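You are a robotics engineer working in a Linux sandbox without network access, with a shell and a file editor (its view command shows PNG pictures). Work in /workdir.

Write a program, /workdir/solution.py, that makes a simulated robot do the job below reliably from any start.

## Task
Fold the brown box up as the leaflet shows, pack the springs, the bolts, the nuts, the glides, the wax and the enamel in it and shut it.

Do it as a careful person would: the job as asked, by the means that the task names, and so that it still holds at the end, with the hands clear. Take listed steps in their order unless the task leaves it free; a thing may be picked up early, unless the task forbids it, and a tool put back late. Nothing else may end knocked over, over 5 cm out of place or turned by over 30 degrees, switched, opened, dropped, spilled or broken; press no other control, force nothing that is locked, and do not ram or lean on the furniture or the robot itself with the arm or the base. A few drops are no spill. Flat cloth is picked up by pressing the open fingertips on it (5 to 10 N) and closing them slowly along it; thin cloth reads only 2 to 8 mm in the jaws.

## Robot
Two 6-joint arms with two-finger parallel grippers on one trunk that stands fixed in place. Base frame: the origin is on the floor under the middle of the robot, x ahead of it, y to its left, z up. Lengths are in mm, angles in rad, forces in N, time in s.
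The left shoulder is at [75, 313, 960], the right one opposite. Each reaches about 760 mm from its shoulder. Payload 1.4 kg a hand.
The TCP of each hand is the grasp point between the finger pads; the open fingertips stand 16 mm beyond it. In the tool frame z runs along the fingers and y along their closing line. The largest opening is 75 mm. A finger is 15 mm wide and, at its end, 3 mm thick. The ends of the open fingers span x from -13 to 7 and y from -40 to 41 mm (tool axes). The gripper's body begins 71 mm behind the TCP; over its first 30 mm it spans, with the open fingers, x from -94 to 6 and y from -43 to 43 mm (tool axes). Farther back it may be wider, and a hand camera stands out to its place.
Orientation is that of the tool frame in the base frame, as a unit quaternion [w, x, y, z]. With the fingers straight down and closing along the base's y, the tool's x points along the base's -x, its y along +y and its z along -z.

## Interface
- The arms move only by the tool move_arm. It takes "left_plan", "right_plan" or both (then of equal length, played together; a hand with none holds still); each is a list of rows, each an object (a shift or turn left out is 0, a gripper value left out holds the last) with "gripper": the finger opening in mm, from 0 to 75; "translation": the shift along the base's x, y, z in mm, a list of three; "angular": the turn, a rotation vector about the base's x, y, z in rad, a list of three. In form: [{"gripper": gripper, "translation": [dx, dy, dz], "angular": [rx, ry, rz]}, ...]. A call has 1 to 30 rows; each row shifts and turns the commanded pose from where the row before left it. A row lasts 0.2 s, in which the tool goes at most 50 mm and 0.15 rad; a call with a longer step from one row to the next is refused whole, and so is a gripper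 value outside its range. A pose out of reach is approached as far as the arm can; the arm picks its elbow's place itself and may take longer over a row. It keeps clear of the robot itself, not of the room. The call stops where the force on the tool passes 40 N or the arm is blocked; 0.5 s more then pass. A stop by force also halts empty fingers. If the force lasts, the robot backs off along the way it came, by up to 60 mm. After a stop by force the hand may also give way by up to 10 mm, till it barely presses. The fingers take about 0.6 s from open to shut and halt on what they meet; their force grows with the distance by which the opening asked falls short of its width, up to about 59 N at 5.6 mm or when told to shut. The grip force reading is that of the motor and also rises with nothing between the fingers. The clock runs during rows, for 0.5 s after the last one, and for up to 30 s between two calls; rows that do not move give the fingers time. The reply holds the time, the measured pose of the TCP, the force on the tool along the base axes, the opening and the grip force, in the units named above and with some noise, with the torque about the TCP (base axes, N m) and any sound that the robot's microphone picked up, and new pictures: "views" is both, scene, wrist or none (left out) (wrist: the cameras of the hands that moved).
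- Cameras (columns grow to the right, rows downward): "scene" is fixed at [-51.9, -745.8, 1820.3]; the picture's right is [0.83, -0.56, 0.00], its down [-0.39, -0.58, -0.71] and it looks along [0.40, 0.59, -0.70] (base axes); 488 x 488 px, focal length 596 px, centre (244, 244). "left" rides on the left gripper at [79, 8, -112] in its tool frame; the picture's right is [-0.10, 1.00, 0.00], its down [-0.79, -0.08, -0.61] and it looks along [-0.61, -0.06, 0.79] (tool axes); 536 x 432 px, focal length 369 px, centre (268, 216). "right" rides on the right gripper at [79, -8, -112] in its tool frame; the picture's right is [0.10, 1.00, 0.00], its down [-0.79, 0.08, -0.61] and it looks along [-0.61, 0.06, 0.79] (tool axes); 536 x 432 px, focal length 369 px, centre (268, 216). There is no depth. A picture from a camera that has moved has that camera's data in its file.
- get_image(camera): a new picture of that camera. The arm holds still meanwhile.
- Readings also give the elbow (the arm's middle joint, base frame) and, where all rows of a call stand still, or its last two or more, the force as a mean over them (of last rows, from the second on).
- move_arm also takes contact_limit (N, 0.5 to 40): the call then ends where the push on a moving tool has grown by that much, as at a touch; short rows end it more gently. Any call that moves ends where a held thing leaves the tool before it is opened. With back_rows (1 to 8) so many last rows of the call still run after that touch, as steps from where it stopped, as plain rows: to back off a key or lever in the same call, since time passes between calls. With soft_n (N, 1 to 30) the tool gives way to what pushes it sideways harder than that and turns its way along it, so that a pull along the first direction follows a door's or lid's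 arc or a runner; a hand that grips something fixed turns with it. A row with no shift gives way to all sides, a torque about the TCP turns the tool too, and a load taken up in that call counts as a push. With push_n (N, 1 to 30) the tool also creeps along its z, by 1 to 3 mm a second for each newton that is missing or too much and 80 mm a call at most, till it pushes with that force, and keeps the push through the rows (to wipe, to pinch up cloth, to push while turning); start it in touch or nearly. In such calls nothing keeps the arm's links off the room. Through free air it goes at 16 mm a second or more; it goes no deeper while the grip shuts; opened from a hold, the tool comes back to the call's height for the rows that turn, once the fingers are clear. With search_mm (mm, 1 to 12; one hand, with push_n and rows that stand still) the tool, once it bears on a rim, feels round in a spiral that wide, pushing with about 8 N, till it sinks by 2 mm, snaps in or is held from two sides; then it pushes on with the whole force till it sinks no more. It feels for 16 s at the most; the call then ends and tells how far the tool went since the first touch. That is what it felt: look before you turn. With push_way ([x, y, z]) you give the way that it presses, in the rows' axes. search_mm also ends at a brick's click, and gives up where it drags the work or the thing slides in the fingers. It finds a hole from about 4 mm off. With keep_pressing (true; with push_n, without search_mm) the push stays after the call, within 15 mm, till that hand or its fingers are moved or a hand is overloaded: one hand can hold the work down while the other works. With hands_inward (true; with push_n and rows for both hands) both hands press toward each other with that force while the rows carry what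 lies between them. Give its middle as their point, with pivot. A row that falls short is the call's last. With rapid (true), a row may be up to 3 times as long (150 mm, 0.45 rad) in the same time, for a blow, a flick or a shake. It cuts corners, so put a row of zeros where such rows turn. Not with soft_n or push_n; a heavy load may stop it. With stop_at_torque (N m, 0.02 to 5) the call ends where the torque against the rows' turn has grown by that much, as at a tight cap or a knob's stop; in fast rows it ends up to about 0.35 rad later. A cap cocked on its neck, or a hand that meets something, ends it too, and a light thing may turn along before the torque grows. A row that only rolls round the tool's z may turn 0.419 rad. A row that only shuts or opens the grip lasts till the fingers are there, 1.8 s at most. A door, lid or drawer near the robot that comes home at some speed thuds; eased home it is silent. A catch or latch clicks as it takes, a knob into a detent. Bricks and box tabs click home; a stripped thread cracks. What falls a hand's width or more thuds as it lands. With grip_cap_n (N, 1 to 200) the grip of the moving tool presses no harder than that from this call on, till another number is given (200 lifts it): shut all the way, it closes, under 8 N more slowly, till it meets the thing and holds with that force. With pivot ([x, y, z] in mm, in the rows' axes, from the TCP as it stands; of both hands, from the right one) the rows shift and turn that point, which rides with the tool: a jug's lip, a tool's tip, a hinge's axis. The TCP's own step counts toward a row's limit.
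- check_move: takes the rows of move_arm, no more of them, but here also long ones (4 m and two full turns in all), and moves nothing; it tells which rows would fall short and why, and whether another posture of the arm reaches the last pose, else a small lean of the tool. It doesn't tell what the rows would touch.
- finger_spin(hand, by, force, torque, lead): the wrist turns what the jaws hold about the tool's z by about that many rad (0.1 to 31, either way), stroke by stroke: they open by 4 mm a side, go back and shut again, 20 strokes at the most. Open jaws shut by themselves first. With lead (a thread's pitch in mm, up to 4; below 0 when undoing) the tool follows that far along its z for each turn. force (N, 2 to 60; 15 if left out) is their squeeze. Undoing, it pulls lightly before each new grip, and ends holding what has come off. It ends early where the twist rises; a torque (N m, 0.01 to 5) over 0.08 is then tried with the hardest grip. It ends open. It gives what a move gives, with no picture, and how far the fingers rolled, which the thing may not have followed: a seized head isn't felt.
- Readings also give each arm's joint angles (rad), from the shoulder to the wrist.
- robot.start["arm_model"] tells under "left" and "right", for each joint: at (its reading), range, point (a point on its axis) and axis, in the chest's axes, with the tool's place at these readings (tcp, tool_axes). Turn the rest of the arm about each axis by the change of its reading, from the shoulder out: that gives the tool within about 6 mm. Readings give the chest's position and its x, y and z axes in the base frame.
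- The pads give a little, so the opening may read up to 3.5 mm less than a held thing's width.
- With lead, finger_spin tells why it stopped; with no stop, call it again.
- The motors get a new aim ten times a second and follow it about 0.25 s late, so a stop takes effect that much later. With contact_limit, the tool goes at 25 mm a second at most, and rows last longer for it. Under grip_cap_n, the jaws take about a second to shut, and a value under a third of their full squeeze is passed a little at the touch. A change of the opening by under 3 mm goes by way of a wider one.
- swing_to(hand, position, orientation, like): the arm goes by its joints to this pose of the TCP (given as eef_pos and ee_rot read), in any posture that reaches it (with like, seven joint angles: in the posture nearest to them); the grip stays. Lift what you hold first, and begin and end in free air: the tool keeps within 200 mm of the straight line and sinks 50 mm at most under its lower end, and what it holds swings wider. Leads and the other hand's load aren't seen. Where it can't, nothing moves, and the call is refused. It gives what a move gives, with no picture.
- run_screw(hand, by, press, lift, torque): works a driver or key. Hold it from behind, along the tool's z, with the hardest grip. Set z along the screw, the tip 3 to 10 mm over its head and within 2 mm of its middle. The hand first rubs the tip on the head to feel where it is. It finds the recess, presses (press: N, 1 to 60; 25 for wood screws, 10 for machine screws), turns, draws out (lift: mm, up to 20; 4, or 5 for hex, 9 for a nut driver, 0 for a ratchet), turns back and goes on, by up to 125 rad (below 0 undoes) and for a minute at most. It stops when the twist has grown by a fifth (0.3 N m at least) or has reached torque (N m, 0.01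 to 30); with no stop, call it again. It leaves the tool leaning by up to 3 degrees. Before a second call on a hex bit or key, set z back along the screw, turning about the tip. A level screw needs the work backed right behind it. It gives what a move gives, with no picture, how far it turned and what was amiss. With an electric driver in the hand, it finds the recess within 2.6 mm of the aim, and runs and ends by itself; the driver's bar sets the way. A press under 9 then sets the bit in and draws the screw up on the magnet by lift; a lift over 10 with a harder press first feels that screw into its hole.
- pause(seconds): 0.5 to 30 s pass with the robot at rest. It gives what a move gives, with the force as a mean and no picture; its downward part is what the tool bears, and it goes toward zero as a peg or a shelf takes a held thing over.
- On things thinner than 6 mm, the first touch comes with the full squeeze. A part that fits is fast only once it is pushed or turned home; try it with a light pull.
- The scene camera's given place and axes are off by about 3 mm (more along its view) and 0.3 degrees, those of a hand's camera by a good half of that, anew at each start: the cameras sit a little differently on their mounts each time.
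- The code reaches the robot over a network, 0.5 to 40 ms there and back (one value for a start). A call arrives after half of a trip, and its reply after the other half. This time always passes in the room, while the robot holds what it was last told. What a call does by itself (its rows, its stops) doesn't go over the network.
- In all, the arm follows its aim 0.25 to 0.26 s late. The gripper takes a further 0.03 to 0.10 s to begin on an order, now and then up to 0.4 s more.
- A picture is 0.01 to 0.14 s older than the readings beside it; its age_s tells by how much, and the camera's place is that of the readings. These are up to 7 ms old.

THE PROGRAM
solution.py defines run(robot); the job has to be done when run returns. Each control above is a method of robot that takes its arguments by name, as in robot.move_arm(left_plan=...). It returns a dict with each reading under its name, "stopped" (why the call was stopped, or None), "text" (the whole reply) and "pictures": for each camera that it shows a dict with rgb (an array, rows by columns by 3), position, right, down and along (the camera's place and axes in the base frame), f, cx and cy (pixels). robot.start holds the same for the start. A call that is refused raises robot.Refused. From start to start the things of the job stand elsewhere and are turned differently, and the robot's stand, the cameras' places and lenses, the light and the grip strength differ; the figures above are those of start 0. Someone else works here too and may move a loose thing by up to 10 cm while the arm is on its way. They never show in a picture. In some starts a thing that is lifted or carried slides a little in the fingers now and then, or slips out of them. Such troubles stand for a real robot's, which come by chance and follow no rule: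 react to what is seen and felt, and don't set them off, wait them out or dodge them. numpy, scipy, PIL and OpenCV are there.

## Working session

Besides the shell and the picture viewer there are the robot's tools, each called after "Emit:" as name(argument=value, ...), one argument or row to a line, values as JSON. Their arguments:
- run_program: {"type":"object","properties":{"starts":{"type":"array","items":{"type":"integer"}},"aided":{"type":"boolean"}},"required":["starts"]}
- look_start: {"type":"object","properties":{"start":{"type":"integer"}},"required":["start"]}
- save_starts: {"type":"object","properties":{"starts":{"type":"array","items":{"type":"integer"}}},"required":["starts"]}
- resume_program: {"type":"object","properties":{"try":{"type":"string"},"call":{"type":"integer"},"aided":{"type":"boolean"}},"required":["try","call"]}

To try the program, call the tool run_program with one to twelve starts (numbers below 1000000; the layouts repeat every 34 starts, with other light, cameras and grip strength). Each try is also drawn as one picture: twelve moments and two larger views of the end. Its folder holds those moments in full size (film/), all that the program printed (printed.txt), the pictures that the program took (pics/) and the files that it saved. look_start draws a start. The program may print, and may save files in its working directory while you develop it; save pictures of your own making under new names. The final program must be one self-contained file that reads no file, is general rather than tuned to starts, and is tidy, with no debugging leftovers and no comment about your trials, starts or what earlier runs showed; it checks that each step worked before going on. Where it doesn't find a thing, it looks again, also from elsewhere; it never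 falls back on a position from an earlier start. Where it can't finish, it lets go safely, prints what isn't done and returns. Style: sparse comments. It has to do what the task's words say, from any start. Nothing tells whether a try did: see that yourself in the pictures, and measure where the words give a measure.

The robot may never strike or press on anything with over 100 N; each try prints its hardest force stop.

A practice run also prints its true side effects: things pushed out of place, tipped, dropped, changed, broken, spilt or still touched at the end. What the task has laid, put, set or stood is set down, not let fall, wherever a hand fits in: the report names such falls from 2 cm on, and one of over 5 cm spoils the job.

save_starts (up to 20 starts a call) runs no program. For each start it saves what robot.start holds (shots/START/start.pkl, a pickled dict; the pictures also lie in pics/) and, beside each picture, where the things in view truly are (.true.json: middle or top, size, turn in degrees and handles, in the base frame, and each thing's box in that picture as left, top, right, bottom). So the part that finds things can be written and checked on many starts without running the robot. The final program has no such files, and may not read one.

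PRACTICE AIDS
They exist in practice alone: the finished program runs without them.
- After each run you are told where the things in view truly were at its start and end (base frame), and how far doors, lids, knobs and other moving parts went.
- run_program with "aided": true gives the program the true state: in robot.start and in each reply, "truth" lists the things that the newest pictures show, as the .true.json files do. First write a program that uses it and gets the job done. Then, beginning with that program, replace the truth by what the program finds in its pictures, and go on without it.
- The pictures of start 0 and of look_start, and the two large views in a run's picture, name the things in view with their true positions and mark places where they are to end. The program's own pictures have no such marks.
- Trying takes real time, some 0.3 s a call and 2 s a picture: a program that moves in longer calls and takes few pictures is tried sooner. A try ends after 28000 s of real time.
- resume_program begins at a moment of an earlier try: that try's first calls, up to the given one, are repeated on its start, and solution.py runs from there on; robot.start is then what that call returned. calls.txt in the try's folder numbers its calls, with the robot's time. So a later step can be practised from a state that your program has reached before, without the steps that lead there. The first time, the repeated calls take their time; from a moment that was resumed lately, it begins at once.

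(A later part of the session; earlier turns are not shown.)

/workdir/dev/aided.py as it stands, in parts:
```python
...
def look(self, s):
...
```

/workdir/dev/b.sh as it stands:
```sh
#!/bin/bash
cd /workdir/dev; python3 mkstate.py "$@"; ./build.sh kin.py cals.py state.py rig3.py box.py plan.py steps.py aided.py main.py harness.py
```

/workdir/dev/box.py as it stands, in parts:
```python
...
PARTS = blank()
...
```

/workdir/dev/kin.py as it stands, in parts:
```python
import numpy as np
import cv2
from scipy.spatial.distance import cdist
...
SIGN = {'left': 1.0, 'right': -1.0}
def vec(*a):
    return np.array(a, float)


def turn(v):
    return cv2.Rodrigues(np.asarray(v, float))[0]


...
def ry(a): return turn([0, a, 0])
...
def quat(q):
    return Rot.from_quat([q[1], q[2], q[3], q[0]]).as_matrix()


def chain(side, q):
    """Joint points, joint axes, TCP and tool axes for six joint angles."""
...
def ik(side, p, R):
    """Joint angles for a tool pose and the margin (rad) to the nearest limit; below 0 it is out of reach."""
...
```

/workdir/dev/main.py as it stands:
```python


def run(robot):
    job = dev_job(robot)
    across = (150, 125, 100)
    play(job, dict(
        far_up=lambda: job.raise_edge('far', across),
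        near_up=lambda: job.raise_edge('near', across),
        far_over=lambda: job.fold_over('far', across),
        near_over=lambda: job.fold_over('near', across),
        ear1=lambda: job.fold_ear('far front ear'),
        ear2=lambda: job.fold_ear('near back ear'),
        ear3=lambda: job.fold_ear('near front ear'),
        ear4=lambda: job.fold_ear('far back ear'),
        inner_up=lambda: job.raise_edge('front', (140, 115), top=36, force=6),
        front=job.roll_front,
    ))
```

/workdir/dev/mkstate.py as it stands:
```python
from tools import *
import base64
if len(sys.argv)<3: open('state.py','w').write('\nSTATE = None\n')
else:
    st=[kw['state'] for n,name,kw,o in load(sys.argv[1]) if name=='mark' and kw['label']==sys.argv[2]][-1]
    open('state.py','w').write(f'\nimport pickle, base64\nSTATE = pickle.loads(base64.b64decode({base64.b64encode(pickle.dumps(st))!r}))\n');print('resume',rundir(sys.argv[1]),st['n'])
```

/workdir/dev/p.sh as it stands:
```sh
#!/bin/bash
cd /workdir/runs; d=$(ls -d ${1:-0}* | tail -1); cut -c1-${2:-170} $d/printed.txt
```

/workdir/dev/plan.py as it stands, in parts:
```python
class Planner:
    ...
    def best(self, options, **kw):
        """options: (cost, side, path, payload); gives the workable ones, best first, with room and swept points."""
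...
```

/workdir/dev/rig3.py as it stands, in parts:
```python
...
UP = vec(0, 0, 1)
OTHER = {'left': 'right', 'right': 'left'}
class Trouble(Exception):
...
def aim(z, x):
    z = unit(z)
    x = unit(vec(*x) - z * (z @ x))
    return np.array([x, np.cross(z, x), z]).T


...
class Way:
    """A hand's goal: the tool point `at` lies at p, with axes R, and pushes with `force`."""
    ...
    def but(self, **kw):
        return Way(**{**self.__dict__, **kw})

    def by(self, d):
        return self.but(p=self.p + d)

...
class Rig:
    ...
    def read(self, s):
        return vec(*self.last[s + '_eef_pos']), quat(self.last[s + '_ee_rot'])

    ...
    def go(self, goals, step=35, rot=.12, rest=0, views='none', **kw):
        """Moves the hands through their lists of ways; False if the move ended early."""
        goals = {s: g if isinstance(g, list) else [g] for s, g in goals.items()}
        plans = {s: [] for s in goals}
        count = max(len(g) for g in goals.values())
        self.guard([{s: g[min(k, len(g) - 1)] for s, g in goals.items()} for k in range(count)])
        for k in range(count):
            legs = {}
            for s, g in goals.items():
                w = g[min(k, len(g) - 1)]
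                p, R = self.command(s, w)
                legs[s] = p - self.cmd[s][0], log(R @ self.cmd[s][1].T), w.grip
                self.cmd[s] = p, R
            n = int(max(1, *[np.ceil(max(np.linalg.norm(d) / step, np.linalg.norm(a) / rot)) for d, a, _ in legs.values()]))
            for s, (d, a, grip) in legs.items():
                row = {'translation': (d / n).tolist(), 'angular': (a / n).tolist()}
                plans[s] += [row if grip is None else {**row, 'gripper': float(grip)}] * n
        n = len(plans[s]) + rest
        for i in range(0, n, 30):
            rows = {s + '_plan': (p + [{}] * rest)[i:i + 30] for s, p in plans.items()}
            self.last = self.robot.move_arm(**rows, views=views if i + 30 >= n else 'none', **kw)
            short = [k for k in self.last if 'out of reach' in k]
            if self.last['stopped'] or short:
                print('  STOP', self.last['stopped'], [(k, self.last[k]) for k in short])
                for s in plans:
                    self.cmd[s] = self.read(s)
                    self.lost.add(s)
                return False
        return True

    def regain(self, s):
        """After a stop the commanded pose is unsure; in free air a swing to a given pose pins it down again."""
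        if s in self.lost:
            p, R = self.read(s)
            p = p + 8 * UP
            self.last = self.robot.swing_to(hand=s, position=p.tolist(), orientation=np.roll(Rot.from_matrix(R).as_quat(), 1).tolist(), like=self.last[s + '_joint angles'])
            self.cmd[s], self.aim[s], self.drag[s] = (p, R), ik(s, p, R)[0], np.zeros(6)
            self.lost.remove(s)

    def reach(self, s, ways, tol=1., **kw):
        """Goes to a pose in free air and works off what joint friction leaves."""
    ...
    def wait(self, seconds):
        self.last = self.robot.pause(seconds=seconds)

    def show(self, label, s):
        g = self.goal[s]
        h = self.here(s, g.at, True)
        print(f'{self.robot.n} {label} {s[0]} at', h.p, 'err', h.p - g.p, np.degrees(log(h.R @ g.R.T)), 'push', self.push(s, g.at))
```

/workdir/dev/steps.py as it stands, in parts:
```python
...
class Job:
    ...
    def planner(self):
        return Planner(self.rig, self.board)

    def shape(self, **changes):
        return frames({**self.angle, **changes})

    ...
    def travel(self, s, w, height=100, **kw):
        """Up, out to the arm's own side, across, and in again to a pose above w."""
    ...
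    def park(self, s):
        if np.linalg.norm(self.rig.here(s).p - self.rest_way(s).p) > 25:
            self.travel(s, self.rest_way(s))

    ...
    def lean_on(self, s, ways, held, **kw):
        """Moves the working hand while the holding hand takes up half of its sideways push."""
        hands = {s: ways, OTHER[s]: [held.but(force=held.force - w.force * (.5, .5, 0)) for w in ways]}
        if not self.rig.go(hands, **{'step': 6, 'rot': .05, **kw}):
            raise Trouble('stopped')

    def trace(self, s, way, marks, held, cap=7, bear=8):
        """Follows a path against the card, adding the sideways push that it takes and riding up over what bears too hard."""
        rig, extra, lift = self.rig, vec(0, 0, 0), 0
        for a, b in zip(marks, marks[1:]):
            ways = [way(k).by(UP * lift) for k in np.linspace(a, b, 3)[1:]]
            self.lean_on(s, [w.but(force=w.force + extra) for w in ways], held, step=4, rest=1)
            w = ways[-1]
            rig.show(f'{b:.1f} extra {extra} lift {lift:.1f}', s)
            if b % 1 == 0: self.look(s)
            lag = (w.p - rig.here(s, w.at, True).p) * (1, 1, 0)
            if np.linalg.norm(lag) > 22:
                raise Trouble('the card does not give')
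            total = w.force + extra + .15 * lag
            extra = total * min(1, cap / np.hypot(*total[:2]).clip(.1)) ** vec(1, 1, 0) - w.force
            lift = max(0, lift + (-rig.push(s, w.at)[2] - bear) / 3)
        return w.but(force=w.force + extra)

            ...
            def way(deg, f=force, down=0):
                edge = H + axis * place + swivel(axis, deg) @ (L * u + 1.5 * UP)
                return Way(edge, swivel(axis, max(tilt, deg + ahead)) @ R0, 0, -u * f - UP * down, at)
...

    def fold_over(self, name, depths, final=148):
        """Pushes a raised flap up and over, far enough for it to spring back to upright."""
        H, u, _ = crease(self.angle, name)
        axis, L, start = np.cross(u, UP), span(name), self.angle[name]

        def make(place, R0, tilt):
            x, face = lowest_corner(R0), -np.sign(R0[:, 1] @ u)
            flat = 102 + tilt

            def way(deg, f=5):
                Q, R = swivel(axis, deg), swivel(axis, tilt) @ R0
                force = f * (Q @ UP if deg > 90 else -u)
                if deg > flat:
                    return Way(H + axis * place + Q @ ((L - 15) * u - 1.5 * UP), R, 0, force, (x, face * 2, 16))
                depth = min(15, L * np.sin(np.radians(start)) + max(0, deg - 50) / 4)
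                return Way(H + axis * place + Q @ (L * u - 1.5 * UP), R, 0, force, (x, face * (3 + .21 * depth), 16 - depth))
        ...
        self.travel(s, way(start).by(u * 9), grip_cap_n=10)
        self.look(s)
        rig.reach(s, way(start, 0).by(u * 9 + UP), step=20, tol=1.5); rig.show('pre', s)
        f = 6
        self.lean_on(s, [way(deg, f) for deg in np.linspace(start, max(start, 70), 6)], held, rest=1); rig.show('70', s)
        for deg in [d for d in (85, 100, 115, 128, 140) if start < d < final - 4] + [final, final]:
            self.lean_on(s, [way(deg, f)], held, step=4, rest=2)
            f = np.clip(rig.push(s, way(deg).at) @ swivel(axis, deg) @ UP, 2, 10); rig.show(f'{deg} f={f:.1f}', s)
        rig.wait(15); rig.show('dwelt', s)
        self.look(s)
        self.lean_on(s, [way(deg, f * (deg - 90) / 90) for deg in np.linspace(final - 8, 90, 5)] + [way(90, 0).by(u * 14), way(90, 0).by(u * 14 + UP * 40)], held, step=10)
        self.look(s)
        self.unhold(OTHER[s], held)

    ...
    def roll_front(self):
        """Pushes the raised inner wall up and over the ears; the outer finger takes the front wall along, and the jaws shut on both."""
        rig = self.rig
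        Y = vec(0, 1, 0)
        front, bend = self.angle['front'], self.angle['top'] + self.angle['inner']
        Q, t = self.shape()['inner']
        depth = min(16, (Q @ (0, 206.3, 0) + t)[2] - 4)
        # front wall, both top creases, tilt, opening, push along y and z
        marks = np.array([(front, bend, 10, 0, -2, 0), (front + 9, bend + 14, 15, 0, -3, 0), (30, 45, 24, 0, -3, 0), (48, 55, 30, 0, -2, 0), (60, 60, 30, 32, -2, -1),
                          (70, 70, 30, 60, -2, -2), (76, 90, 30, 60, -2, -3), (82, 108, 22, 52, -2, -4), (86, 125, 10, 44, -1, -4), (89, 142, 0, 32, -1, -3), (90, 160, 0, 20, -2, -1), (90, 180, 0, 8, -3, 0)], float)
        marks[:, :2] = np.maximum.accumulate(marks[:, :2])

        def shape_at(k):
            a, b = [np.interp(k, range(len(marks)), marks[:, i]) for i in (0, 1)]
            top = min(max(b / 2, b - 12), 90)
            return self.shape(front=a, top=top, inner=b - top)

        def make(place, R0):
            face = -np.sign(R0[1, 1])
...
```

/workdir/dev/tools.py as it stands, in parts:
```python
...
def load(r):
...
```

```bash
cd /workdir/dev
python3 - <<'EOF'
s=open('steps.py').read()
a=s.index("        marks = np.array([(front, bend, 10"); b=s.index("        marks[:, :2] =")
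s=s[:a]+'''        marks = np.array([(front, bend, 8, 0, -2, 0), (front + 9, bend + 14, 8, 0, -3, 0), (23, 50, 4, 0, -3, 0), (27, 80, 0, 0, -3, 0), (45, 82, 18, 0, -2, -1),
                          (60, 85, 33, 32, -2, -2), (70, 88, 33, 56, -2, -3), (78, 102, 26, 48, -2, -4), (84, 120, 14, 44, -1, -4), (88, 140, 0, 32, -1, -3), (90, 160, 0, 20, -2, -1), (90, 180, 0, 8, -3, 0)], float)
'''+s[b:]
a=s.index("        f = 6\n"); b=s.index("        rig.wait(15); rig.show('dwelt', s)")
s=s[:a]+'''        self.lean_on(s, [way(deg, 6) for deg in np.linspace(start, max(start, 70), 6)], held, rest=1); rig.show('70', s)
        self.trace(s, lambda deg: way(deg, np.interp(deg, (90, 130, final), (4, 4, 10))), [max(start, 70), 85, 100, 112, 124, 134, 142, 148, final, final], held, bear=14)
        deg, f = final, 5
'''+s[b:]
s=s.replace("def fold_over(self, name, depths, final=148):","def fold_over(self, name, depths, final=154):")
s=s.replace("if b % 1 == 0: self.look(s)","if b % 1 == 0 and (b < 20 or b > 140): self.look(s)")
s+='''
    def seat_side(self, side):
        """Presses on the top edge of an ear till it stands on the floor, which brings its side wall upright."""
        rig, m = self.rig, np.sign(PARTS[side][1][0])
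        now, upright = self.shape(), self.shape(**{side: 91})

        def options():
            for s in SIGN:
                for end, n in (('front', 1), ('back', -1)):
                    name = f'{side} {end} ear'
                    for facing in (1, -1):
                        for tilt in (0, -15, 15):
                            R = ry(np.radians(tilt)) @ aim(-UP, (0, facing, 0))
                            ways = [Way(Q @ (m * 152.8, n * 122, 1.5) + t, R, 0) for Q, t in (now[name], upright[name])]
                            yield abs(tilt) / 5 + abs(self.angle[name] - 90) / 3, s, [(ways[1], upright)], ways
        _, room, _, s, _, (above, down) = self.planner.best(options())[0]
        print('seat', side, s, room, above.p, down.p)
        self.park(OTHER[s])
        self.travel(s, above, grip_cap_n=10)
        rig.reach(s, above.by(UP * 6), tol=1.5, step=20)
        rig.go({s: [above, down.but(force=(0, 0, -5))]}, step=3, rest=6); rig.show('seated', s)
        self.look(s)
        rig.go({s: [down, down.by(UP * 25)]}, step=5)
        self.look(s)
'''
open('steps.py','w').write(s)
s=open('main.py').read()
s=s.replace("        inner_up=","        seat1=lambda: job.seat_side('far'),\n        seat2=lambda: job.seat_side('near'),\n        inner_up=")
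open('main.py','w').write(s)
EOF
./b.sh 027 near_up
```

```text
resume /workdir/runs/027_start1 37
```

Emit:
resume_program(
  try="027_start1",
  call=37,
  aided=true,
)

```text
start 1: the program crashed; ended at 660 s after 194 calls; force stops 0; side effects: spares box is still touched; spares box inner is still touched; picture: runs/034_start1/film.png
truly, at the start (base frame, mm): brown box middle [410.0, 52.0, 752.0], turned -180.0 degrees; springs middle [481.0, 409.0, 758.0], turned 53.0 degrees; brown box inside top [410.0, 50.0, 754.0], turned -180.0 degrees; bolts middle [496.0, 303.0, 761.0], turned -168.0 degrees; nuts middle [306.0, 376.0, 760.0], turned -105.0 degrees; glides middle [439.0, -501.0, 750.0], turned 39.0 degrees; wax middle [327.0, -497.0, 749.0], turned 58.0 degrees; enamel middle [229.0, -350.0, 756.0], turned 42.0 degrees; brown box right side middle [282.0, 52.0, 752.0], turned to 0.0 degrees (shut 90.0, open 0.0); brown box right front ear middle [282.0, 174.0, 752.0], turned to -0.0 degrees (shut 90.0, open 0.0); brown box right back ear middle [282.0, -71.0, 752.0], turned to 0.0 degrees (shut 90.0, open 0.0); brown box front wall middle [410.0, 175.0, 752.0], turned to -0.0 degrees (shut 90.0, open 0.0); brown box lid flap middle [410.0, -303.0, 752.0], turned to 0.0 degrees (shut 90.0, open 0.0); brown box wall top middle [410.0, 205.0, 752.0], turned to 0.0 degrees (shut 90.0, open 0.0); brown box inner wall middle [410.0, 234.0, 752.0], turned to 0.0 degrees (shut 90.0, open 0.0); packing board middle [410.0, -30.0, 745.0], turned -90.0 degrees
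truly, at the end (base frame, mm): brown box middle [414.0, 56.0, 752.0], turned -179.0 degrees; springs middle [481.0, 410.0, 758.0], turned 53.0 degrees; brown box inside top [414.0, 54.0, 754.0], turned -179.0 degrees; bolts middle [496.0, 303.0, 761.0], turned -168.0 degrees; nuts middle [306.0, 376.0, 760.0], turned -105.0 degrees; glides middle [439.0, -501.0, 750.0], turned 39.0 degrees; wax middle [327.0, -497.0, 749.0], turned 58.0 degrees; brown box inner wall middle [412.0, 172.0, 792.0], turned to 0.6 degrees (shut 90.0, open 0.0); brown box wall top middle [411.0, 197.0, 777.0], turned to 123.4 degrees (shut 90.0, open 0.0); brown box front wall middle [412.0, 176.0, 764.0], turned to 24.8 degrees (shut 90.0, open 0.0); packing board middle [410.0, -29.0, 745.0], turned -90.0 degrees; brown box left back ear middle [487.0, -37.0, 778.0], turned to 88.1 degrees (shut 90.0, open 0.0); brown box left front ear middle [484.0, 150.0, 778.0], turned to 89.8 degrees (shut 90.0, open 0.0); brown box back wall middle [416.0, -68.0, 752.0], turned to 0.1 degrees (shut 90.0, open 0.0); brown box left side middle [515.0, 57.0, 779.0], turned to 91.5 degrees (shut 90.0, open 0.0); brown box right back ear middle [344.0, -39.0, 778.0], turned to 89.3 degrees (shut 90.0, open 0.0)
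truly, parts that move: brown box right side turns from 90 (shut) to 0 (open) degrees: 0 at the start, 0 to 154 on the way, 91.9 at the end; brown box right front ear turns from 90 (shut) to 0 (open) degrees: -0 at the start, -56.1 to 149.5 on the way, 89.2 at the end; brown box right back ear turns from 90 (shut) to 0 (open) degrees: 0 at the start, -56 to 150.7 on the way, 89.3 at the end; brown box front wall turns from 90 (shut) to 0 (open) degrees: -0 at the start, -0 to 47.3 on the way, 24.8 at the end; brown box lid flap turns from 90 (shut) to 0 (open) degrees: 0 at the start, 0 to 0 on the way, 0 at the end; brown box wall top turns from 90 (shut) to 0 (open) degrees: 0 at the start, 0 to 123.4 on the way, 123.4 at the end; brown box inner wall turns from 90 (shut) to 0 (open) degrees: 0 at the start, 0 to 14.2 on the way, 0.6 at the end; brown box left front ear turns from 90 (shut) to 0 (open) degrees: -0 at the start, -71.5 to 148.1 on the way, 89.8 at the end
2.3 86.7 67.7] err [ 2.3  5.  -4.3] [ 1.9 -0.7  0.4] push [-0.3 -3.8 -1. ]
219 6.0 extra [ 0.1 -1.9  0. ] lift 0.0 l at [ 3.5 82.4 67.4] err [ 3.5  4.  -3.4] [ 2.2 -0.8  0.2] push [-0.5 -3.6  0.4]
220 look [414.0, 57.0, 752.0] -179.0 0 {'front': 27.9, 'top': 104.8, 'inner': 5.2}
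221 6.2 extra [-0.4 -2.5  0. ] lift 0.0 l at [ 3.  79.4 64. ] err [ 3.   4.4 -3.9] [ 2.2 -0.9 -0.1] push [-1.  -4.6 -0.5]
222 6.5 extra [-0.8 -3.2  0. ] lift 0.0 l at [ 3.7 80.4 59. ] err [ 3.7  8.5 -5.7] [ 3.4 -1.  -0.2] push [-1.3 -6.8 -0.3]
223 6.8 extra [-1.4 -4.5  0. ] lift 0.0 l at [ 2.8 82.2 53.8] err [ 2.8 13.  -7.6] [ 4.6 -1.3 -0.3] push [ -1.7 -10.   -1.8]
224 7.0 extra [-1.5 -4.8  0. ] lift 0.0 l at [ 3.3 82.  51.6] err [ 3.3 15.3 -6.4] [ 5.1 -1.2 -0.4] push [ -1.5 -12.3  -4.5]
225 look [414.0, 56.0, 752.0] -179.0 0 {'front': 25.8, 'top': 121.9, 'inner': 1.7}
226 7.2 extra [-1.4 -4.8  0. ] lift 0.0 l at [ 6.5 81.2 49.5] err [ 6.5 16.  -5. ] [ 5.5 -1.5 -0.6] push [ -1.4 -12.3  -4.3]
227 7.5 extra [-1.8 -5.   0. ] lift 0.0 l at [ 3.5 81.3 45.5] err [ 3.5 17.3 -5.5] [ 5.4 -1.3 -0.8] push [ -1.9 -12.5  -5.5]
228 7.8 extra [-1.7 -5.3  0. ] lift 0.0 l at [ 2.7 84.  41.4] err [ 2.7 20.8 -6. ] [ 6.5 -1.2 -1. ] push [ -2.1 -12.9  -5.3]
229 8.0 extra [-1.5 -5.6  0. ] lift 0.0 l at [ 3.1 83.6 39.6] err [ 3.1 20.8 -4.5] [ 6.3 -1.3 -1.2] push [ -1.9 -13.1  -6.1]
230 look [414.0, 56.0, 752.0] -179.0 0 {'front': 24.4, 'top': 123.4, 'inner': 0.8}
231 8.2 extra [-1.4 -5.9  0. ] lift 0.0 l at [ 2.6 86.1 36.7] err [ 2.6 22.9 -4. ] [ 6.6 -1.  -1. ] push [ -1.9 -13.4  -6.2]
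Traceback (most recent call last):
  File "solution.py", line 919, in run
    _run(_Logged(robot))
    ~~~~^^^^^^^^^^^^^^^^
  File "solution.py", line 844, in run
    play(job, dict(
    ~~~~^^^^^^^^^^^
  File "solution.py", line 835, in play
    steps[name]()
    ~~~~~~~~~~~^^
  File "solution.py", line 767, in roll_front
    end = self.trace(s, way, np.r_[0:5:.5, 5:11.1:.25], held)
  File "solution.py", line 578, in trace
    raise Trouble('the card does not give')
<run_path>.Trouble: the card does not give
```

```bash
cd /workdir; dev/p.sh 0 170 | grep -E 'look.*: |seat|14[28].0|154.0' | head -50
```

```text
52 142.0 extra [0.3 2.2 0. ] lift 0.0 l at [75.9 56.4 26.7] err [ 3.4 -3.6  0.6] [-0.6 -1.1 -0.1] push [-5.1  3.4 -3.7]
53 look [410.0, 53.0, 752.0] -180.0 0 {'far': 139.4, 'far front ear': -9.8}
54 148.0 extra [-0.3  2.7  0. ] lift 0.0 l at [72.4 57.6 23.1] err [ 2.3 -2.4  0.1] [-0.6 -1.   0. ] push [-5.9  3.7 -5.7]
55 look [410.0, 53.0, 752.0] -180.0 0 {'far': 143.3, 'far front ear': -18.7}
56 154.0 extra [-0.7  3.   0. ] lift 0.0 l at [72.3 55.7 21.6] err [ 4.3 -4.3  2.1] [-0.8 -1.3 -0.1] push [-5.6  3.7 -9.3]
57 look [410.0, 53.0, 752.0] -180.0 0 {'far': 148.7, 'far front ear': -34.4}
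58 154.0 extra [-1.   3.5  0. ] lift 0.0 l at [69.8 57.6 17.9] err [ 1.8 -2.4 -1.7] [-0.6 -0.6  0. ] push [-6.6  4.9 -6.2]
59 look [410.0, 53.0, 752.0] -180.0 0 {'far': 155.2, 'far front ear': -58.8}
61 look [410.0, 53.0, 752.0] -180.0 0 {'far': 158.7, 'far front ear': -71.5}
63 look [410.0, 53.0, 752.0] -180.0 0 {'far': 95.0, 'far front ear': -40.4}
70 look [410.0, 53.0, 752.0] -180.0 0 {'far back ear': -40.3}
80 142.0 extra [-0.6  2.3  0. ] lift 0.0 l at [-75.2 -28.9  24.8] err [-2.7  1.1 -1.3] [0.1 1.1 0.2] push [ 4.3  2.4 -3.8]
81 look [411.0, 54.0, 752.0] -180.0 0 {'near': 138.6, 'near front ear': -7.9, 'near back ear': -7.9}
82 148.0 extra [-0.   2.3  0. ] lift 0.0 l at [-74.  -29.9  22.8] err [-3.9  0.1 -0.2] [0.1 1.3 0.4] push [ 5.4  2.4 -7.5]
83 look [411.0, 54.0, 752.0] -180.0 0 {'near': 142.8, 'near front ear': -17.5, 'near back ear': -17.5}
84 154.0 extra [0.5 2.3 0. ] lift 0.0 l at [-71.6 -30.2  21.2] err [-3.6 -0.2  1.7] [0.  1.5 0.5] push [  6.3   2.1 -12. ]
85 look [411.0, 54.0, 752.0] -180.0 0 {'near': 147.5, 'near front ear': -29.4, 'near back ear': -29.3}
86 154.0 extra [1.  2.3 0. ] lift 0.0 l at [-70.6 -30.4  20.4] err [-2.6 -0.4  0.9] [-0.   1.4  0.3] push [  6.6   2.3 -10.3]
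87 look [411.0, 54.0, 752.0] -180.0 0 {'near': 149.2, 'near front ear': -36.7, 'near back ear': -36.6}
89 look [411.0, 55.0, 752.0] -180.0 0 {'near': 154.0, 'near front ear': -56.1, 'near back ear': -56.0}
91 look [411.0, 55.0, 752.0] -180.0 0 {'near': 91.9, 'near front ear': -30.2, 'near back ear': -30.2}
108 look [412.0, 56.0, 752.0] -180.0 0 {'far': 92.0, 'far front ear': 148.1}
110 look [412.0, 56.0, 752.0] -180.0 0 {'far': 88.6, 'far front ear': 88.4}
124 look [412.0, 56.0, 752.0] -180.0 0 {'near': 88.2, 'near back ear': 150.7}
126 look [412.0, 56.0, 752.0] -180.0 0 {'near': 85.3, 'near back ear': 90.0}
141 look [412.0, 57.0, 752.0] -180.0 0 {'near': 87.0, 'near front ear': 149.5}
143 look [412.0, 57.0, 752.0] -180.0 0 {'near front ear': 89.3}
157 look [412.0, 57.0, 752.0] -180.0 0 {'far': 90.0, 'far back ear': 147.7}
159 look [412.0, 57.0, 752.0] -180.0 0 {'far back ear': 88.2}
seat far left 15 [73.5 94.2 53. ] [72.  94.2 52.2]
164 seated l at [70.8 93.2 51.8] err [-1.2 -1.  -0.4] [ 0.1 -0.3 -0.1] push [-0.2  0.2 -5.5]
165 look [412.0, 57.0, 752.0] -180.0 0 {'far': 92.0, 'far front ear': 87.1}
== checkpoint seat1 167
seat near left 15 [-76.3 -93.4  54.4] [-72.  -93.4  52.2]
171 seated l at [-71.  -94.4  52.6] err [ 1.  -1.1  0.4] [-0.2 -0.2  0.4] push [ 0.1  0.  -5.4]
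172 look [412.0, 57.0, 752.0] -180.0 0 {'near': 92.0}
== checkpoint seat2 174
191 look [413.0, 57.0, 752.0] -180.0 0 {'front': 10.7, 'top': 0.9, 'inner': 1.0}
203 look [413.0, 57.0, 752.0] -180.0 0 {'front': 20.6, 'top': 4.5, 'inner': 3.9}
206 look [413.0, 57.0, 752.0] -179.0 0 {'front': 27.2, 'top': 18.1, 'inner': 14.2}
209 look [413.0, 57.0, 752.0] -179.0 0 {'front': 25.4, 'top': 74.0, 'inner': 11.9}
212 look [413.0, 57.0, 752.0] -179.0 0 {'front': 35.8, 'top': 79.6, 'inner': 9.2}
215 look [414.0, 57.0, 752.0] -179.0 0 {'front': 47.3, 'top': 88.2, 'inner': 8.0}
220 look [414.0, 57.0, 752.0] -179.0 0 {'front': 27.9, 'top': 104.8, 'inner': 5.2}
225 look [414.0, 56.0, 752.0] -179.0 0 {'front': 25.8, 'top': 121.9, 'inner': 1.7}
230 look [414.0, 56.0, 752.0] -179.0 0 {'front': 24.4, 'top': 123.4, 'inner': 0.8}
```

```bash
cd /workdir/dev
python3 - <<'EOF'
s=open('steps.py').read()
a=s.index("        marks = np.array([(front, bend, 8"); b=s.index("        marks[:, :2] =")
s=s[:a]+'''        marks = np.array([(front, bend, 10, 0, -2, 0), (front + 12, bend + 12, 18, 0, -3, 0), (55, 16, 28, 0, -2, 1), (90, 14, 30, 0, -2, 0), (91, 30, 30, 32, -3, -1), (91, 50, 32, 60, -3, -2),
                          (91, 72, 32, 56, -2, -3), (90, 92, 28, 48, -2, -4), (90, 114, 12, 44, -1, -4), (90, 136, 0, 32, -1, -3), (90, 160, 0, 20, -2, -1), (90, 180, 0, 8, -3, 0)], float)
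'''+s[b:]
s=s.replace("marks[:, :2] = np.maximum.accumulate(marks[:, :2])","marks[:, :2] = np.maximum(marks[:, :2], marks[0, :2])")
s=s.replace("np.r_[0:5:.5, 5:11.1:.25]","np.r_[0:6:.5, 6:11.1:.25]")
open('steps.py','w').write(s)
EOF
./b.sh 034 inner_up
```

```text
resume /workdir/runs/034_start1 193
```

Emit:
resume_program(
  try="034_start1",
  call=193,
  aided=true,
)

```text
start 1: the program crashed; ended at 660 s after 38 calls; force stops 0; side effects: spares box is still touched; spares box front is still touched; spares box inner is still touched; picture: runs/035_start1/film.png
truly, at the start (base frame, mm): brown box middle [410.0, 52.0, 752.0], turned -180.0 degrees; springs middle [481.0, 409.0, 758.0], turned 53.0 degrees; brown box inside top [410.0, 50.0, 754.0], turned -180.0 degrees; bolts middle [496.0, 303.0, 761.0], turned -168.0 degrees; nuts middle [306.0, 376.0, 760.0], turned -105.0 degrees; glides middle [439.0, -501.0, 750.0], turned 39.0 degrees; wax middle [327.0, -497.0, 749.0], turned 58.0 degrees; enamel middle [229.0, -350.0, 756.0], turned 42.0 degrees; brown box right side middle [282.0, 52.0, 752.0], turned to 0.0 degrees (shut 90.0, open 0.0); brown box right front ear middle [282.0, 174.0, 752.0], turned to -0.0 degrees (shut 90.0, open 0.0); brown box right back ear middle [282.0, -71.0, 752.0], turned to 0.0 degrees (shut 90.0, open 0.0); brown box front wall middle [410.0, 175.0, 752.0], turned to -0.0 degrees (shut 90.0, open 0.0); brown box lid flap middle [410.0, -303.0, 752.0], turned to 0.0 degrees (shut 90.0, open 0.0); brown box wall top middle [410.0, 205.0, 752.0], turned to 0.0 degrees (shut 90.0, open 0.0); brown box inner wall middle [410.0, 234.0, 752.0], turned to 0.0 degrees (shut 90.0, open 0.0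); packing board middle [410.0, -30.0, 745.0], turned -90.0 degrees
truly, at the end (base frame, mm): brown box middle [413.0, 57.0, 752.0], turned -179.0 degrees; springs middle [481.0, 410.0, 758.0], turned 53.0 degrees; brown box inside top [413.0, 56.0, 754.0], turned -179.0 degrees; bolts middle [496.0, 303.0, 761.0], turned -168.0 degrees; nuts middle [306.0, 376.0, 760.0], turned -105.0 degrees; glides middle [439.0, -501.0, 750.0], turned 39.0 degrees; wax middle [327.0, -497.0, 749.0], turned 58.0 degrees; brown box wall top middle [412.0, 152.0, 805.0], turned to 97.3 degrees (shut 90.0, open 0.0); brown box inner wall middle [413.0, 129.0, 788.0], turned to 35.0 degrees (shut 90.0, open 0.0); brown box front wall middle [412.0, 155.0, 779.0], turned to 88.3 degrees (shut 90.0, open 0.0); packing board middle [410.0, -29.0, 745.0], turned -90.0 degrees; brown box left back ear middle [486.0, -36.0, 778.0], turned to 87.9 degrees (shut 90.0, open 0.0); brown box back wall middle [415.0, -66.0, 753.0], turned to 0.1 degrees (shut 90.0, open 0.0); brown box left side middle [514.0, 58.0, 779.0], turned to 91.4 degrees (shut 90.0, open 0.0); brown box right back ear middle [343.0, -37.0, 778.0], turned to 89.6 degrees (shut 90.0, open 0.0); brown box right side middle [313.0, 56.0, 779.0], turned to 91.4 degrees (shut 90.0, open 0.0)
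truly, parts that move: brown box right side turns from 90 (shut) to 0 (open) degrees: 0 at the start, 0 to 153.7 on the way, 91.4 at the end; brown box right front ear turns from 90 (shut) to 0 (open) degrees: -0 at the start, -55.1 to 149.6 on the way, 89.6 at the end; brown box right back ear turns from 90 (shut) to 0 (open) degrees: 0 at the start, -55 to 151.3 on the way, 89.6 at the end; brown box front wall turns from 90 (shut) to 0 (open) degrees: -0 at the start, -0 to 90.5 on the way, 88.3 at the end; brown box lid flap turns from 90 (shut) to 0 (open) degrees: 0 at the start, 0 to 0 on the way, 0 at the end; brown box wall top turns from 90 (shut) to 0 (open) degrees: 0 at the start, 0 to 97.9 on the way, 97.3 at the end; brown box inner wall turns from 90 (shut) to 0 (open) degrees: 0 at the start, 0 to 35.3 on the way, 35 at the end; brown box back wall turns from 90 (shut) to 0 (open) degrees: 0.1 at the start, 0 to 0.2 on the way, 0.1 at the end
20 6.8 extra [0.2 3.3 0. ] lift 0.0 l at [-0.1 56.1 62.3] err [-0.1  0.4  1.2] [ 0.1  0.2 -0.1] push [ 0.7 -0.2 -5.6]
221 7.0 extra [0.2 3.2 0. ] lift 0.0 l at [-0.4 55.8 60.6] err [-0.4  0.3  2.9] [-0.3  0.2  0.1] push [ 1.  -1.5 -8. ]
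222 look [413.0, 57.0, 752.0] -179.0 0 {'front': 89.1, 'top': 74.7, 'inner': 14.4, 'near front ear': 89.6}
223 7.2 extra [0.2 3.2 0. ] lift 0.0 l at [-0.5 56.2 54.4] err [-0.5  0.8  0.6] [ 0.2  0.2 -0. ] push [ 0.5  0.4 -5.4]
224 7.5 extra [0.3 3.1 0. ] lift 0.0 l at [ 1.3 58.9 49. ] err [ 1.3  3.2 -0.9] [ 1.2 -0.1  0.2] push [ 0.3  0.3 -3.9]
225 7.8 extra [0.1 2.6 0. ] lift 0.0 l at [ 1.  58.8 46.9] err [1.  2.5 0.2] [0.8 0.1 0. ] push [ 0.5 -0.2 -5.3]
226 8.0 extra [-0.   2.2  0. ] lift 0.0 l at [ 3.8 57.5 47.1] err [3.8 0.3 3.5] [ 0.5 -0.1 -0.2] push [ 0.7 -0.8 -7.3]
227 look [413.0, 57.0, 752.0] -179.0 0 {'front': 86.9, 'top': 93.3, 'inner': 22.6}
228 8.2 extra [-0.6  2.1  0. ] lift 0.0 l at [-0.4 59.6 41.5] err [-0.4  1.2  0.9] [ 0.3  0.1 -0.1] push [-0.3  0.2 -5.8]
229 8.5 extra [-0.5  2.   0. ] lift 0.0 l at [ 1.  59.4 40.7] err [ 1.  -0.5  3. ] [-0.   0.3 -0.1] push [ 0.3 -0.3 -8. ]
230 8.8 extra [-0.7  2.   0. ] lift 0.0 l at [-0.  60.7 36.8] err [-0.  -1.   1.9] [-0.1  0.2  0.1] push [-0.1  0.6 -6. ]
  STOP stopped in row 3 (left hand): the held thing left the tool; the commanded pose is now the measured one []
Traceback (most recent call last):
  File "solution.py", line 919, in run
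    _run(_Logged(robot))
    ~~~~^^^^^^^^^^^^^^^^
  File "solution.py", line 844, in run
    play(job, dict(
    ~~~~^^^^^^^^^^^
  File "solution.py", line 835, in play
    steps[name]()
    ~~~~~~~~~~~^^
  File "solution.py", line 767, in roll_front
    end = self.trace(s, way, np.r_[0:6:.5, 6:11.1:.25], held)
  File "solution.py", line 572, in trace
    self.lean_on(s, [w.but(force=w.force + extra) for w in ways], held, step=4, rest=1)
    ~~~~~~~~~~~~^^^^^^^^^^^^^^^^^^^^^^^^^^^^^^^^^^^^^^^^^^^^^^^^^^^^^^^^^^^^^^^^^^^^^^^
  File "solution.py", line 565, in lean_on
    raise Trouble('stopped')
<run_path>.Trouble: stopped
```

```bash
cd /workdir; dev/p.sh 0 170 | grep -v '\.[258] extra' | head -22
```

```text
front left room 15.0 z [ 11.9  -9.7 -54.9] x [-1.  -0.  -0.2] [  0.  204.4  22.2] hold [ 30. -45.   3.] [ 11.4   9.3 -55.1] [-1.   0.1 -0.2]
198 look [413.0, 57.0, 752.0] -180.0 0 {'far front ear': 88.2}
199 pre l at [ -0.6 212.6  22.1] err [-0.6 -0.7 -0.1] [ 0.2  0.1 -0.1] push [0.  0.1 0.8]
201 1.0 extra [-0.2 -0.2  0. ] lift 0.0 l at [  1.6 194.2  55.4] err [1.6 1.9 1.4] [1.1 0.2 0.1] push [ 0.5 -4.8 -1.9]
202 look [413.0, 57.0, 752.0] -180.0 0 {'front': 21.6, 'top': 5.6, 'inner': 4.9}
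204 2.0 extra [-0.5 -0.7  0. ] lift 0.0 l at [ -1.6 144.5 100.3] err [-1.6 -3.1  2.3] [-0.6  0.6  0.3] push [ 0.1 -2.1  0.6]
205 look [413.0, 57.0, 752.0] -179.0 0 {'front': 56.4, 'top': 8.1, 'inner': 7.2}
207 3.0 extra [-1.   0.3  0. ] lift 0.0 l at [-0.9 88.  98.2] err [-0.9 -2.1  3.1] [-0.3  0.5 -0.2] push [ 0.2 -2.6 -1.8]
208 look [413.0, 57.0, 752.0] -179.0 0 {'front': 90.5, 'top': 7.1, 'inner': 5.8, 'near front ear': 90.0, 'far front ear': 90.0}
210 4.0 extra [-0.7  0.6  0. ] lift 0.0 l at [-2.6 76.  94.3] err [-2.6 -2.2  2.5] [-1.   0.9 -0.1] push [ 0.2 -3.  -3.1]
211 look [413.0, 57.0, 752.0] -179.0 0 {'top': 16.9, 'inner': 12.9}
213 5.0 extra [0.  1.5 0. ] lift 0.0 l at [-1.7 62.3 89.5] err [-1.7 -4.3  5.8] [-2.   0.2 -0.9] push [ 1.  -2.7 -5.5]
214 look [413.0, 57.0, 752.0] -179.0 0 {'top': 34.8}
216 6.0 extra [0.4 2.7 0. ] lift 0.0 l at [-1.3 55.7 73.2] err [-1.3 -2.1  2.4] [-0.6  0.2 -0.4] push [ 0.9  0.8 -3.9]
217 look [413.0, 57.0, 752.0] -179.0 0 {'top': 56.8}
221 7.0 extra [0.2 3.2 0. ] lift 0.0 l at [-0.4 55.8 60.6] err [-0.4  0.3  2.9] [-0.3  0.2  0.1] push [ 1.  -1.5 -8. ]
222 look [413.0, 57.0, 752.0] -179.0 0 {'front': 89.1, 'top': 74.7, 'inner': 14.4, 'near front ear': 89.6}
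226 8.0 extra [-0.   2.2  0. ] lift 0.0 l at [ 3.8 57.5 47.1] err [3.8 0.3 3.5] [ 0.5 -0.1 -0.2] push [ 0.7 -0.8 -7.3]
227 look [413.0, 57.0, 752.0] -179.0 0 {'front': 86.9, 'top': 93.3, 'inner': 22.6}
  STOP stopped in row 3 (left hand): the held thing left the tool; the commanded pose is now the measured one []
Traceback (most recent call last):
```

```bash
cd /workdir/dev; python3 - <<'EOF'
from tools import *
L=[l for l in load('035') if l[1]!='mark']
for n,name,kw,o in L[-5:]:
    print(n,[ (r.get('gripper'),np.round(r.get('translation',[0]),1).tolist()) for r in kw['left_plan']],o['left_eef_pos'],o['left_grip_width'],o['left_finger_force'],o['left_contact_force'],'|',o['right_eef_pos'],o['right_contact_force'],o['time'])
print(L[-1][3]['text'])
EOF
```

```text
227 [(None, [0])] [414.9, 137.0, 808.0] 44.5 0.9 [-2.1, -0.3, 5.7] | [439.4, 4.4, 761.3] [-1.6, -1.1, 27.5] 654.3
228 [(44.0, [-3.4, 0.1, -1.0]), (40.0, [0.1, -2.2, -0.1]), (None, [0])] [414.2, 134.8, 806.5] 40.5 0.7 [-1.6, 0.8, 5.2] | [440.1, 5.0, 761.7] [-1.6, -0.8, 26.3] 655.6
229 [(40.0, [0.8, -0.8, -0.3]), (40.0, [0.1, 0.0, -0.5]), (None, [0])] [414.3, 134.3, 805.8] 40.5 0.8 [-2.4, 0.7, 6.1] | [440.1, 5.0, 761.7] [-1.5, -0.7, 27.5] 656.8
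230 [(36.0, [-1.2, -1.4, -0.6]), (36.0, [0.1, 0.2, -0.5]), (None, [0])] [413.6, 132.3, 803.6] 36.5 0.9 [2.0, -1.4, 5.5] | [441.2, 4.7, 762.8] [0.5, 0.1, 26.2] 658.7
231 [(32.0, [-0.2, -1.2, -0.5]), (32.0, [0.1, 0.3, -0.5]), (None, [0])] [414.6, 132.5, 803.3] 35.0 1.4 [1.5, -2.1, 4.4] | [443.9, 8.3, 768.2] [2.4, 0.6, 9.2] 659.8
time: 659.8
left_eef_pos: [414.6, 132.5, 803.3]
left_ee_rot: [0.131, 0.0, 0.991, -0.013]
left_contact_force: [1.5, -2.1, 4.4]
left_moment: [-0.09, 0.06, 0.02]
left_grip_width: 35.0
left_finger_force: 1.4
left_joint angles: [0.433, 0.557, 0.0, 1.829, 0.504, 1.656, 0.422]
left_elbow: [204.6, 231.4, 1185.2]
right_eef_pos: [443.9, 8.3, 768.2]
right_ee_rot: [0.086, 0.043, 0.992, 0.083]
right_contact_force: [2.4, 0.6, 9.2]
right_moment: [-0.03, 0.0, -0.03]
right_grip_width: 0.1
right_finger_force: 0.2
right_joint angles: [0.609, 0.962, 0.0, 1.265, 0.675, 1.543, 0.7]
right_elbow: [252.4, -161.0, 1113.4]
left joints allow a turn about the tool's z of: [2.618, -1.571]
right joints allow a turn about the tool's z of: [1.222, -0.698]
chest position: [-0.3, -0.0, 960.1]
chest axes: [[1.0, 0.0, 0.0002], [0.0, 1.0, 0.0001], [-0.0002, -0.0001, 1.0]]
stopped in row 3 (left hand): the held thing left the tool; the commanded pose is now the measured one
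```

```bash
cd /workdir/dev; cat > t11.py <<'EOF'
from tools import *
exec(open('kin.py').read())
np.set_printoptions(precision=3)
L=[l for l in load('027') if l[1]!='mark']
L+=[l for l in load('029')[1:] if l[1]!='mark']
for s in SIGN:
    o=L[0][3];p,R=vec(*o[s+'_eef_pos']),quat(o[s+'_ee_rot'])
    E,T,Q=[],[],[]
    for n,name,kw,o in L[1:]:
        rows=kw.get(s+'_plan',[])
        for r in rows:
            p=p+r.get('translation',0);R=turn(r.get('angular',[0,0,0]))@R
        if len(rows)>2 and (rows[-1] or rows[-2]): continue
        q=np.delete(o[s+'_joint angles'],2);pts,axes,p0,R0=chain(s,q)
        qm=ik(s,vec(*o[s+'_eef_pos']),quat(o[s+'_ee_rot']))[0]
        E.append(ik(s,p,R)[0]-qm);F=vec(*o[s+'_contact_force']);M=vec(*o[s+'_moment'])
        T.append(-((np.cross(p0-pts,F)/1000+M)*axes).sum(1));Q.append(q)
    E,T=np.array(E),np.array(T)
    print(s,len(E))
    for j in range(6):
        A=np.c_[T[:,j],np.ones(len(E))];c=np.linalg.lstsq(A,E[:,j],rcond=None)[0]
        print(j,'K',round(1/c[0],1),'bias deg',np.degrees(c[1]).round(2),'resid deg',np.degrees((A@c-E[:,j]).std()).round(3),'range',np.degrees(E[:,j].std()).round(2))
EOF
python3 t11.py
```

```text
left 165
0 K 322.2 bias deg 0.0 resid deg 0.112 range 0.21
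1 K 422.8 bias deg -0.27 resid deg 0.295 range 0.51
2 K 405.9 bias deg -0.07 resid deg 0.319 range 0.44
3 K 25.8 bias deg 0.64 resid deg 1.623 range 2.53
4 K 13.9 bias deg 0.08 resid deg 0.602 range 2.18
5 K 11.7 bias deg 0.21 resid deg 0.474 range 1.07
right 166
0 K 257.1 bias deg -0.08 resid deg 0.149 range 0.28
1 K 432.1 bias deg 0.18 resid deg 0.246 range 0.71
2 K 350.4 bias deg -0.32 resid deg 0.407 range 0.59
3 K 22.0 bias deg 0.96 resid deg 1.375 range 2.27
4 K 12.9 bias deg -0.09 resid deg 0.649 range 5.6
5 K 10.6 bias deg -0.21 resid deg 0.375 range 1.45
```

```bash
cd /workdir/dev
python3 - <<'EOF'
s=open('rig3.py').read()
s=s.replace("""            self.last = self.robot.move_arm(**rows, views""","""            before = {s: self.read(s) for s in plans}
            self.last = self.robot.move_arm(**rows, views""")
s=s.replace("""                    self.cmd[s] = self.read(s)
                    self.lost.add(s)
""","""                    self.cmd[s] = self.stopped_at(before[s], rows[s + '_plan']) if self.let_slip() else self.read(s)
                    self.lost.add(s)
""")
s=s.replace("""    def regain(self, s):""","""    def let_slip(self):
        return 'held thing' in (self.last['stopped'] or '')

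    def stopped_at(self, pose, rows):
        p, R = pose
        for row in rows[:int(re.search(r'row (\\d+)', self.last['stopped'])[1]) - 1]:
            p, R = p + row.get('translation', 0), turn(row.get('angular', (0, 0, 0))) @ R
        return p, R

    def regain(self, s):""")
open('rig3.py','w').write(s)
s=open('kin.py').read()
s=s.replace("import numpy as np\n","import re\n\nimport numpy as np\n",1)
open('kin.py','w').write(s)
s=open('steps.py').read()
s=s.replace("""        if not self.rig.go(hands, **{'step': 6, 'rot': .05, **kw}):
            raise Trouble('stopped')
""","""        for _ in range(4):
            if self.rig.go(hands, **{'step': 6, 'rot': .05, **kw}):
                return
            if not self.rig.let_slip():
                break
            hands = {side: path[-1] for side, path in hands.items()}
        raise Trouble('stopped')
""")
open('steps.py','w').write(s)
EOF
./b.sh 034 inner_up
```

```text
resume /workdir/runs/034_start1 193
```

Emit:
resume_program(
  try="034_start1",
  call=193,
  aided=true,
)

```text
start 1: the program ran to its end; ended at 692 s after 60 calls; force stops 0; side effects: none; picture: runs/036_start1/film.png
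truly, at the start (base frame, mm): brown box middle [410.0, 52.0, 752.0], turned -180.0 degrees; springs middle [481.0, 409.0, 758.0], turned 53.0 degrees; brown box inside top [410.0, 50.0, 754.0], turned -180.0 degrees; bolts middle [496.0, 303.0, 761.0], turned -168.0 degrees; nuts middle [306.0, 376.0, 760.0], turned -105.0 degrees; glides middle [439.0, -501.0, 750.0], turned 39.0 degrees; wax middle [327.0, -497.0, 749.0], turned 58.0 degrees; enamel middle [229.0, -350.0, 756.0], turned 42.0 degrees; brown box right side middle [282.0, 52.0, 752.0], turned to 0.0 degrees (shut 90.0, open 0.0); brown box right front ear middle [282.0, 174.0, 752.0], turned to -0.0 degrees (shut 90.0, open 0.0); brown box right back ear middle [282.0, -71.0, 752.0], turned to 0.0 degrees (shut 90.0, open 0.0); brown box front wall middle [410.0, 175.0, 752.0], turned to -0.0 degrees (shut 90.0, open 0.0); brown box lid flap middle [410.0, -303.0, 752.0], turned to 0.0 degrees (shut 90.0, open 0.0); brown box wall top middle [410.0, 205.0, 752.0], turned to 0.0 degrees (shut 90.0, open 0.0); brown box inner wall middle [410.0, 234.0, 752.0], turned to 0.0 degrees (shut 90.0, open 0.0); packing board middle [410.0, -30.0, 745.0], turned -90.0 degrees
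truly, at the end (base frame, mm): brown box middle [414.0, 57.0, 752.0], turned -179.0 degrees; brown box inside top [414.0, 56.0, 754.0], turned -179.0 degrees; bolts middle [496.0, 303.0, 761.0], turned -168.0 degrees; glides middle [439.0, -501.0, 750.0], turned 39.0 degrees; wax middle [327.0, -497.0, 749.0], turned 58.0 degrees; brown box left back ear middle [486.0, -36.0, 778.0], turned to 87.8 degrees (shut 90.0, open 0.0); packing board middle [410.0, -29.0, 745.0], turned -90.0 degrees; brown box left side middle [515.0, 58.0, 779.0], turned to 91.4 degrees (shut 90.0, open 0.0); brown box back wall middle [415.0, -66.0, 753.0], turned to 0.1 degrees (shut 90.0, open 0.0); brown box right back ear middle [343.0, -37.0, 778.0], turned to 89.6 degrees (shut 90.0, open 0.0); brown box right side middle [313.0, 56.0, 779.0], turned to 91.3 degrees (shut 90.0, open 0.0); brown box left front ear middle [484.0, 152.0, 778.0], turned to 89.4 degrees (shut 90.0, open 0.0); brown box inner wall middle [413.0, 162.0, 814.0], turned to 40.2 degrees (shut 90.0, open 0.0); brown box front wall middle [413.0, 170.0, 774.0], turned to 52.0 degrees (shut 90.0, open 0.0); brown box wall top middle [412.0, 185.0, 798.0], turned to 57.7 degrees (shut 90.0, open 0.0); brown box lid middle [416.0, -184.0, 753.0], turned to -0.2 degrees (shut 90.0, open 0.0)
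truly, parts that move: brown box right side turns from 90 (shut) to 0 (open) degrees: 0 at the start, 0 to 91.9 on the way, 91.3 at the end; brown box right front ear turns from 90 (shut) to 0 (open) degrees: -0 at the start, -0 to 90 on the way, 90 at the end; brown box right back ear turns from 90 (shut) to 0 (open) degrees: 0 at the start, 0 to 89.6 on the way, 89.6 at the end; brown box front wall turns from 90 (shut) to 0 (open) degrees: -0 at the start, -0 to 90.5 on the way, 52 at the end; brown box lid flap turns from 90 (shut) to 0 (open) degrees: 0 at the start, 0 to 0 on the way, 0 at the end; brown box wall top turns from 90 (shut) to 0 (open) degrees: 0 at the start, 0 to 97.9 on the way, 57.7 at the end; brown box inner wall turns from 90 (shut) to 0 (open) degrees: 0 at the start, 0 to 70.9 on the way, 40.2 at the end; brown box back wall turns from 90 (shut) to 0 (open) degrees: 0 at the start, 0 to 0.2 on the way, 0.1 at the end
 [0.9 0.3 0.1] push [-0.6  0.4 -5.3]
225 7.8 extra [-0.7  3.   0. ] lift 0.0 l at [-0.1 59.2 47.7] err [-0.1  2.9  1. ] [ 0.3  0.4 -0.1] push [ 0.1 -0.7 -8.4]
226 8.0 extra [-0.7  2.6  0. ] lift 0.1 l at [ 0.1 58.9 46.6] err [0.1 1.7 2.9] [ 0.2  0.5 -0. ] push [  0.3  -0.9 -10. ]
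227 look [413.0, 57.0, 752.0] -179.0 0 {'front': 86.0, 'top': 91.4, 'inner': 24.0}
228 8.2 extra [-0.7  2.3  0. ] lift 0.6 l at [-0.4 59.8 43.2] err [-0.4  1.4  2. ] [ 0.2  0.3 -0.1] push [ 0.  -0.2 -7.9]
229 8.5 extra [-0.6  2.1  0. ] lift 0.6 l at [ 0.1 59.8 41.4] err [ 0.1 -0.2  3.2] [-0.   0.3 -0.2] push [ 0.3 -0.3 -8.5]
230 8.8 extra [-0.6  2.1  0. ] lift 0.8 l at [-0.9 61.1 37.6] err [-0.9 -0.6  1.9] [-0.4  0.4 -0.1] push [ 0.   0.8 -6.7]
231 9.0 extra [-0.5  2.2  0. ] lift 0.3 l at [ 0.5 65.  35.8] err [0.5 1.3 3.1] [0.3 0.4 0.3] push [ 0.4  0.1 -8.3]
232 look [413.0, 57.0, 752.0] -179.0 0 {'front': 88.3, 'top': 97.3, 'inner': 35.8}
  STOP stopped in row 4 (left hand): the held thing left the tool; the commanded pose is now the measured one []
234 9.2 extra [-0.7  2.2  0. ] lift 0.8 l at [-2.8 68.5 29.7] err [-2.8  2.3 -0.8] [ 0.6 -0.1  0.1] push [-0.9  0.6 -1.6]
235 9.5 extra [-0.2  1.9  0. ] lift 0.0 l at [-2.3 72.6 28.4] err [-2.3  3.7  1. ] [1.3 0.  0.1] push [-0.1 -0.8 -4. ]
236 9.8 extra [0.1 1.3 0. ] lift 0.0 l at [-0.3 72.7 28.9] err [-0.3  0.8  3.4] [0.4 0.1 0.2] push [ 1.1 -1.5 -7.1]
  STOP stopped in row 3 (left hand): the held thing left the tool; the commanded pose is now the measured one []
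238 10.0 extra [0.1 1.2 0. ] lift 0.0 l at [-1.2 75.5 27.4] err [-1.2  0.5  3.6] [0.5 0.2 0. ] push [ 1.1 -1.9 -6.9]
239 look [414.0, 57.0, 752.0] -179.0 0 {'front': 89.5, 'inner': 61.1}
240 10.2 extra [0.4 1.1 0. ] lift 0.0 l at [-1.6 76.6 27.4] err [-1.6 -1.2  4.8] [-0.1  0.7  0.1] push [ 2.  -2.  -8.6]
241 10.5 extra [0.7 1.3 0. ] lift 0.2 l at [-3.3 78.6 27.2] err [-3.3 -2.   5.3] [-0.8  0.7  0.1] push [ 2.2 -1.7 -9.2]
242 10.8 extra [1.2 1.6 0. ] lift 0.6 l at [-2.9 80.5 27.4] err [-2.9 -3.1  5.7] [-0.8  0.7  0.2] push [ 2.8 -1.6 -9.4]
243 11.0 extra [1.6 2.1 0. ] lift 1.1 l at [-2.5 83.2 27.4] err [-2.5 -3.3  5.7] [-0.8  0.6  0.3] push [ 3.3 -1.1 -9.1]
244 look [414.0, 57.0, 752.0] -179.0 0 {'top': 91.4, 'inner': 70.3}
245 shut l at [ 0.  89.2 42.5] err [-2.8 -2.8  5.3] [-0.9  0.4  0.1] push [ 3.9 -0.3 -9. ]
246 look [414.0, 57.0, 752.0] -179.0 0 {'inner': 70.9}
249 look [414.0, 57.0, 752.0] -179.0 0 {'front': 52.0, 'top': 57.7, 'inner': 40.2}
== checkpoint front 253
```

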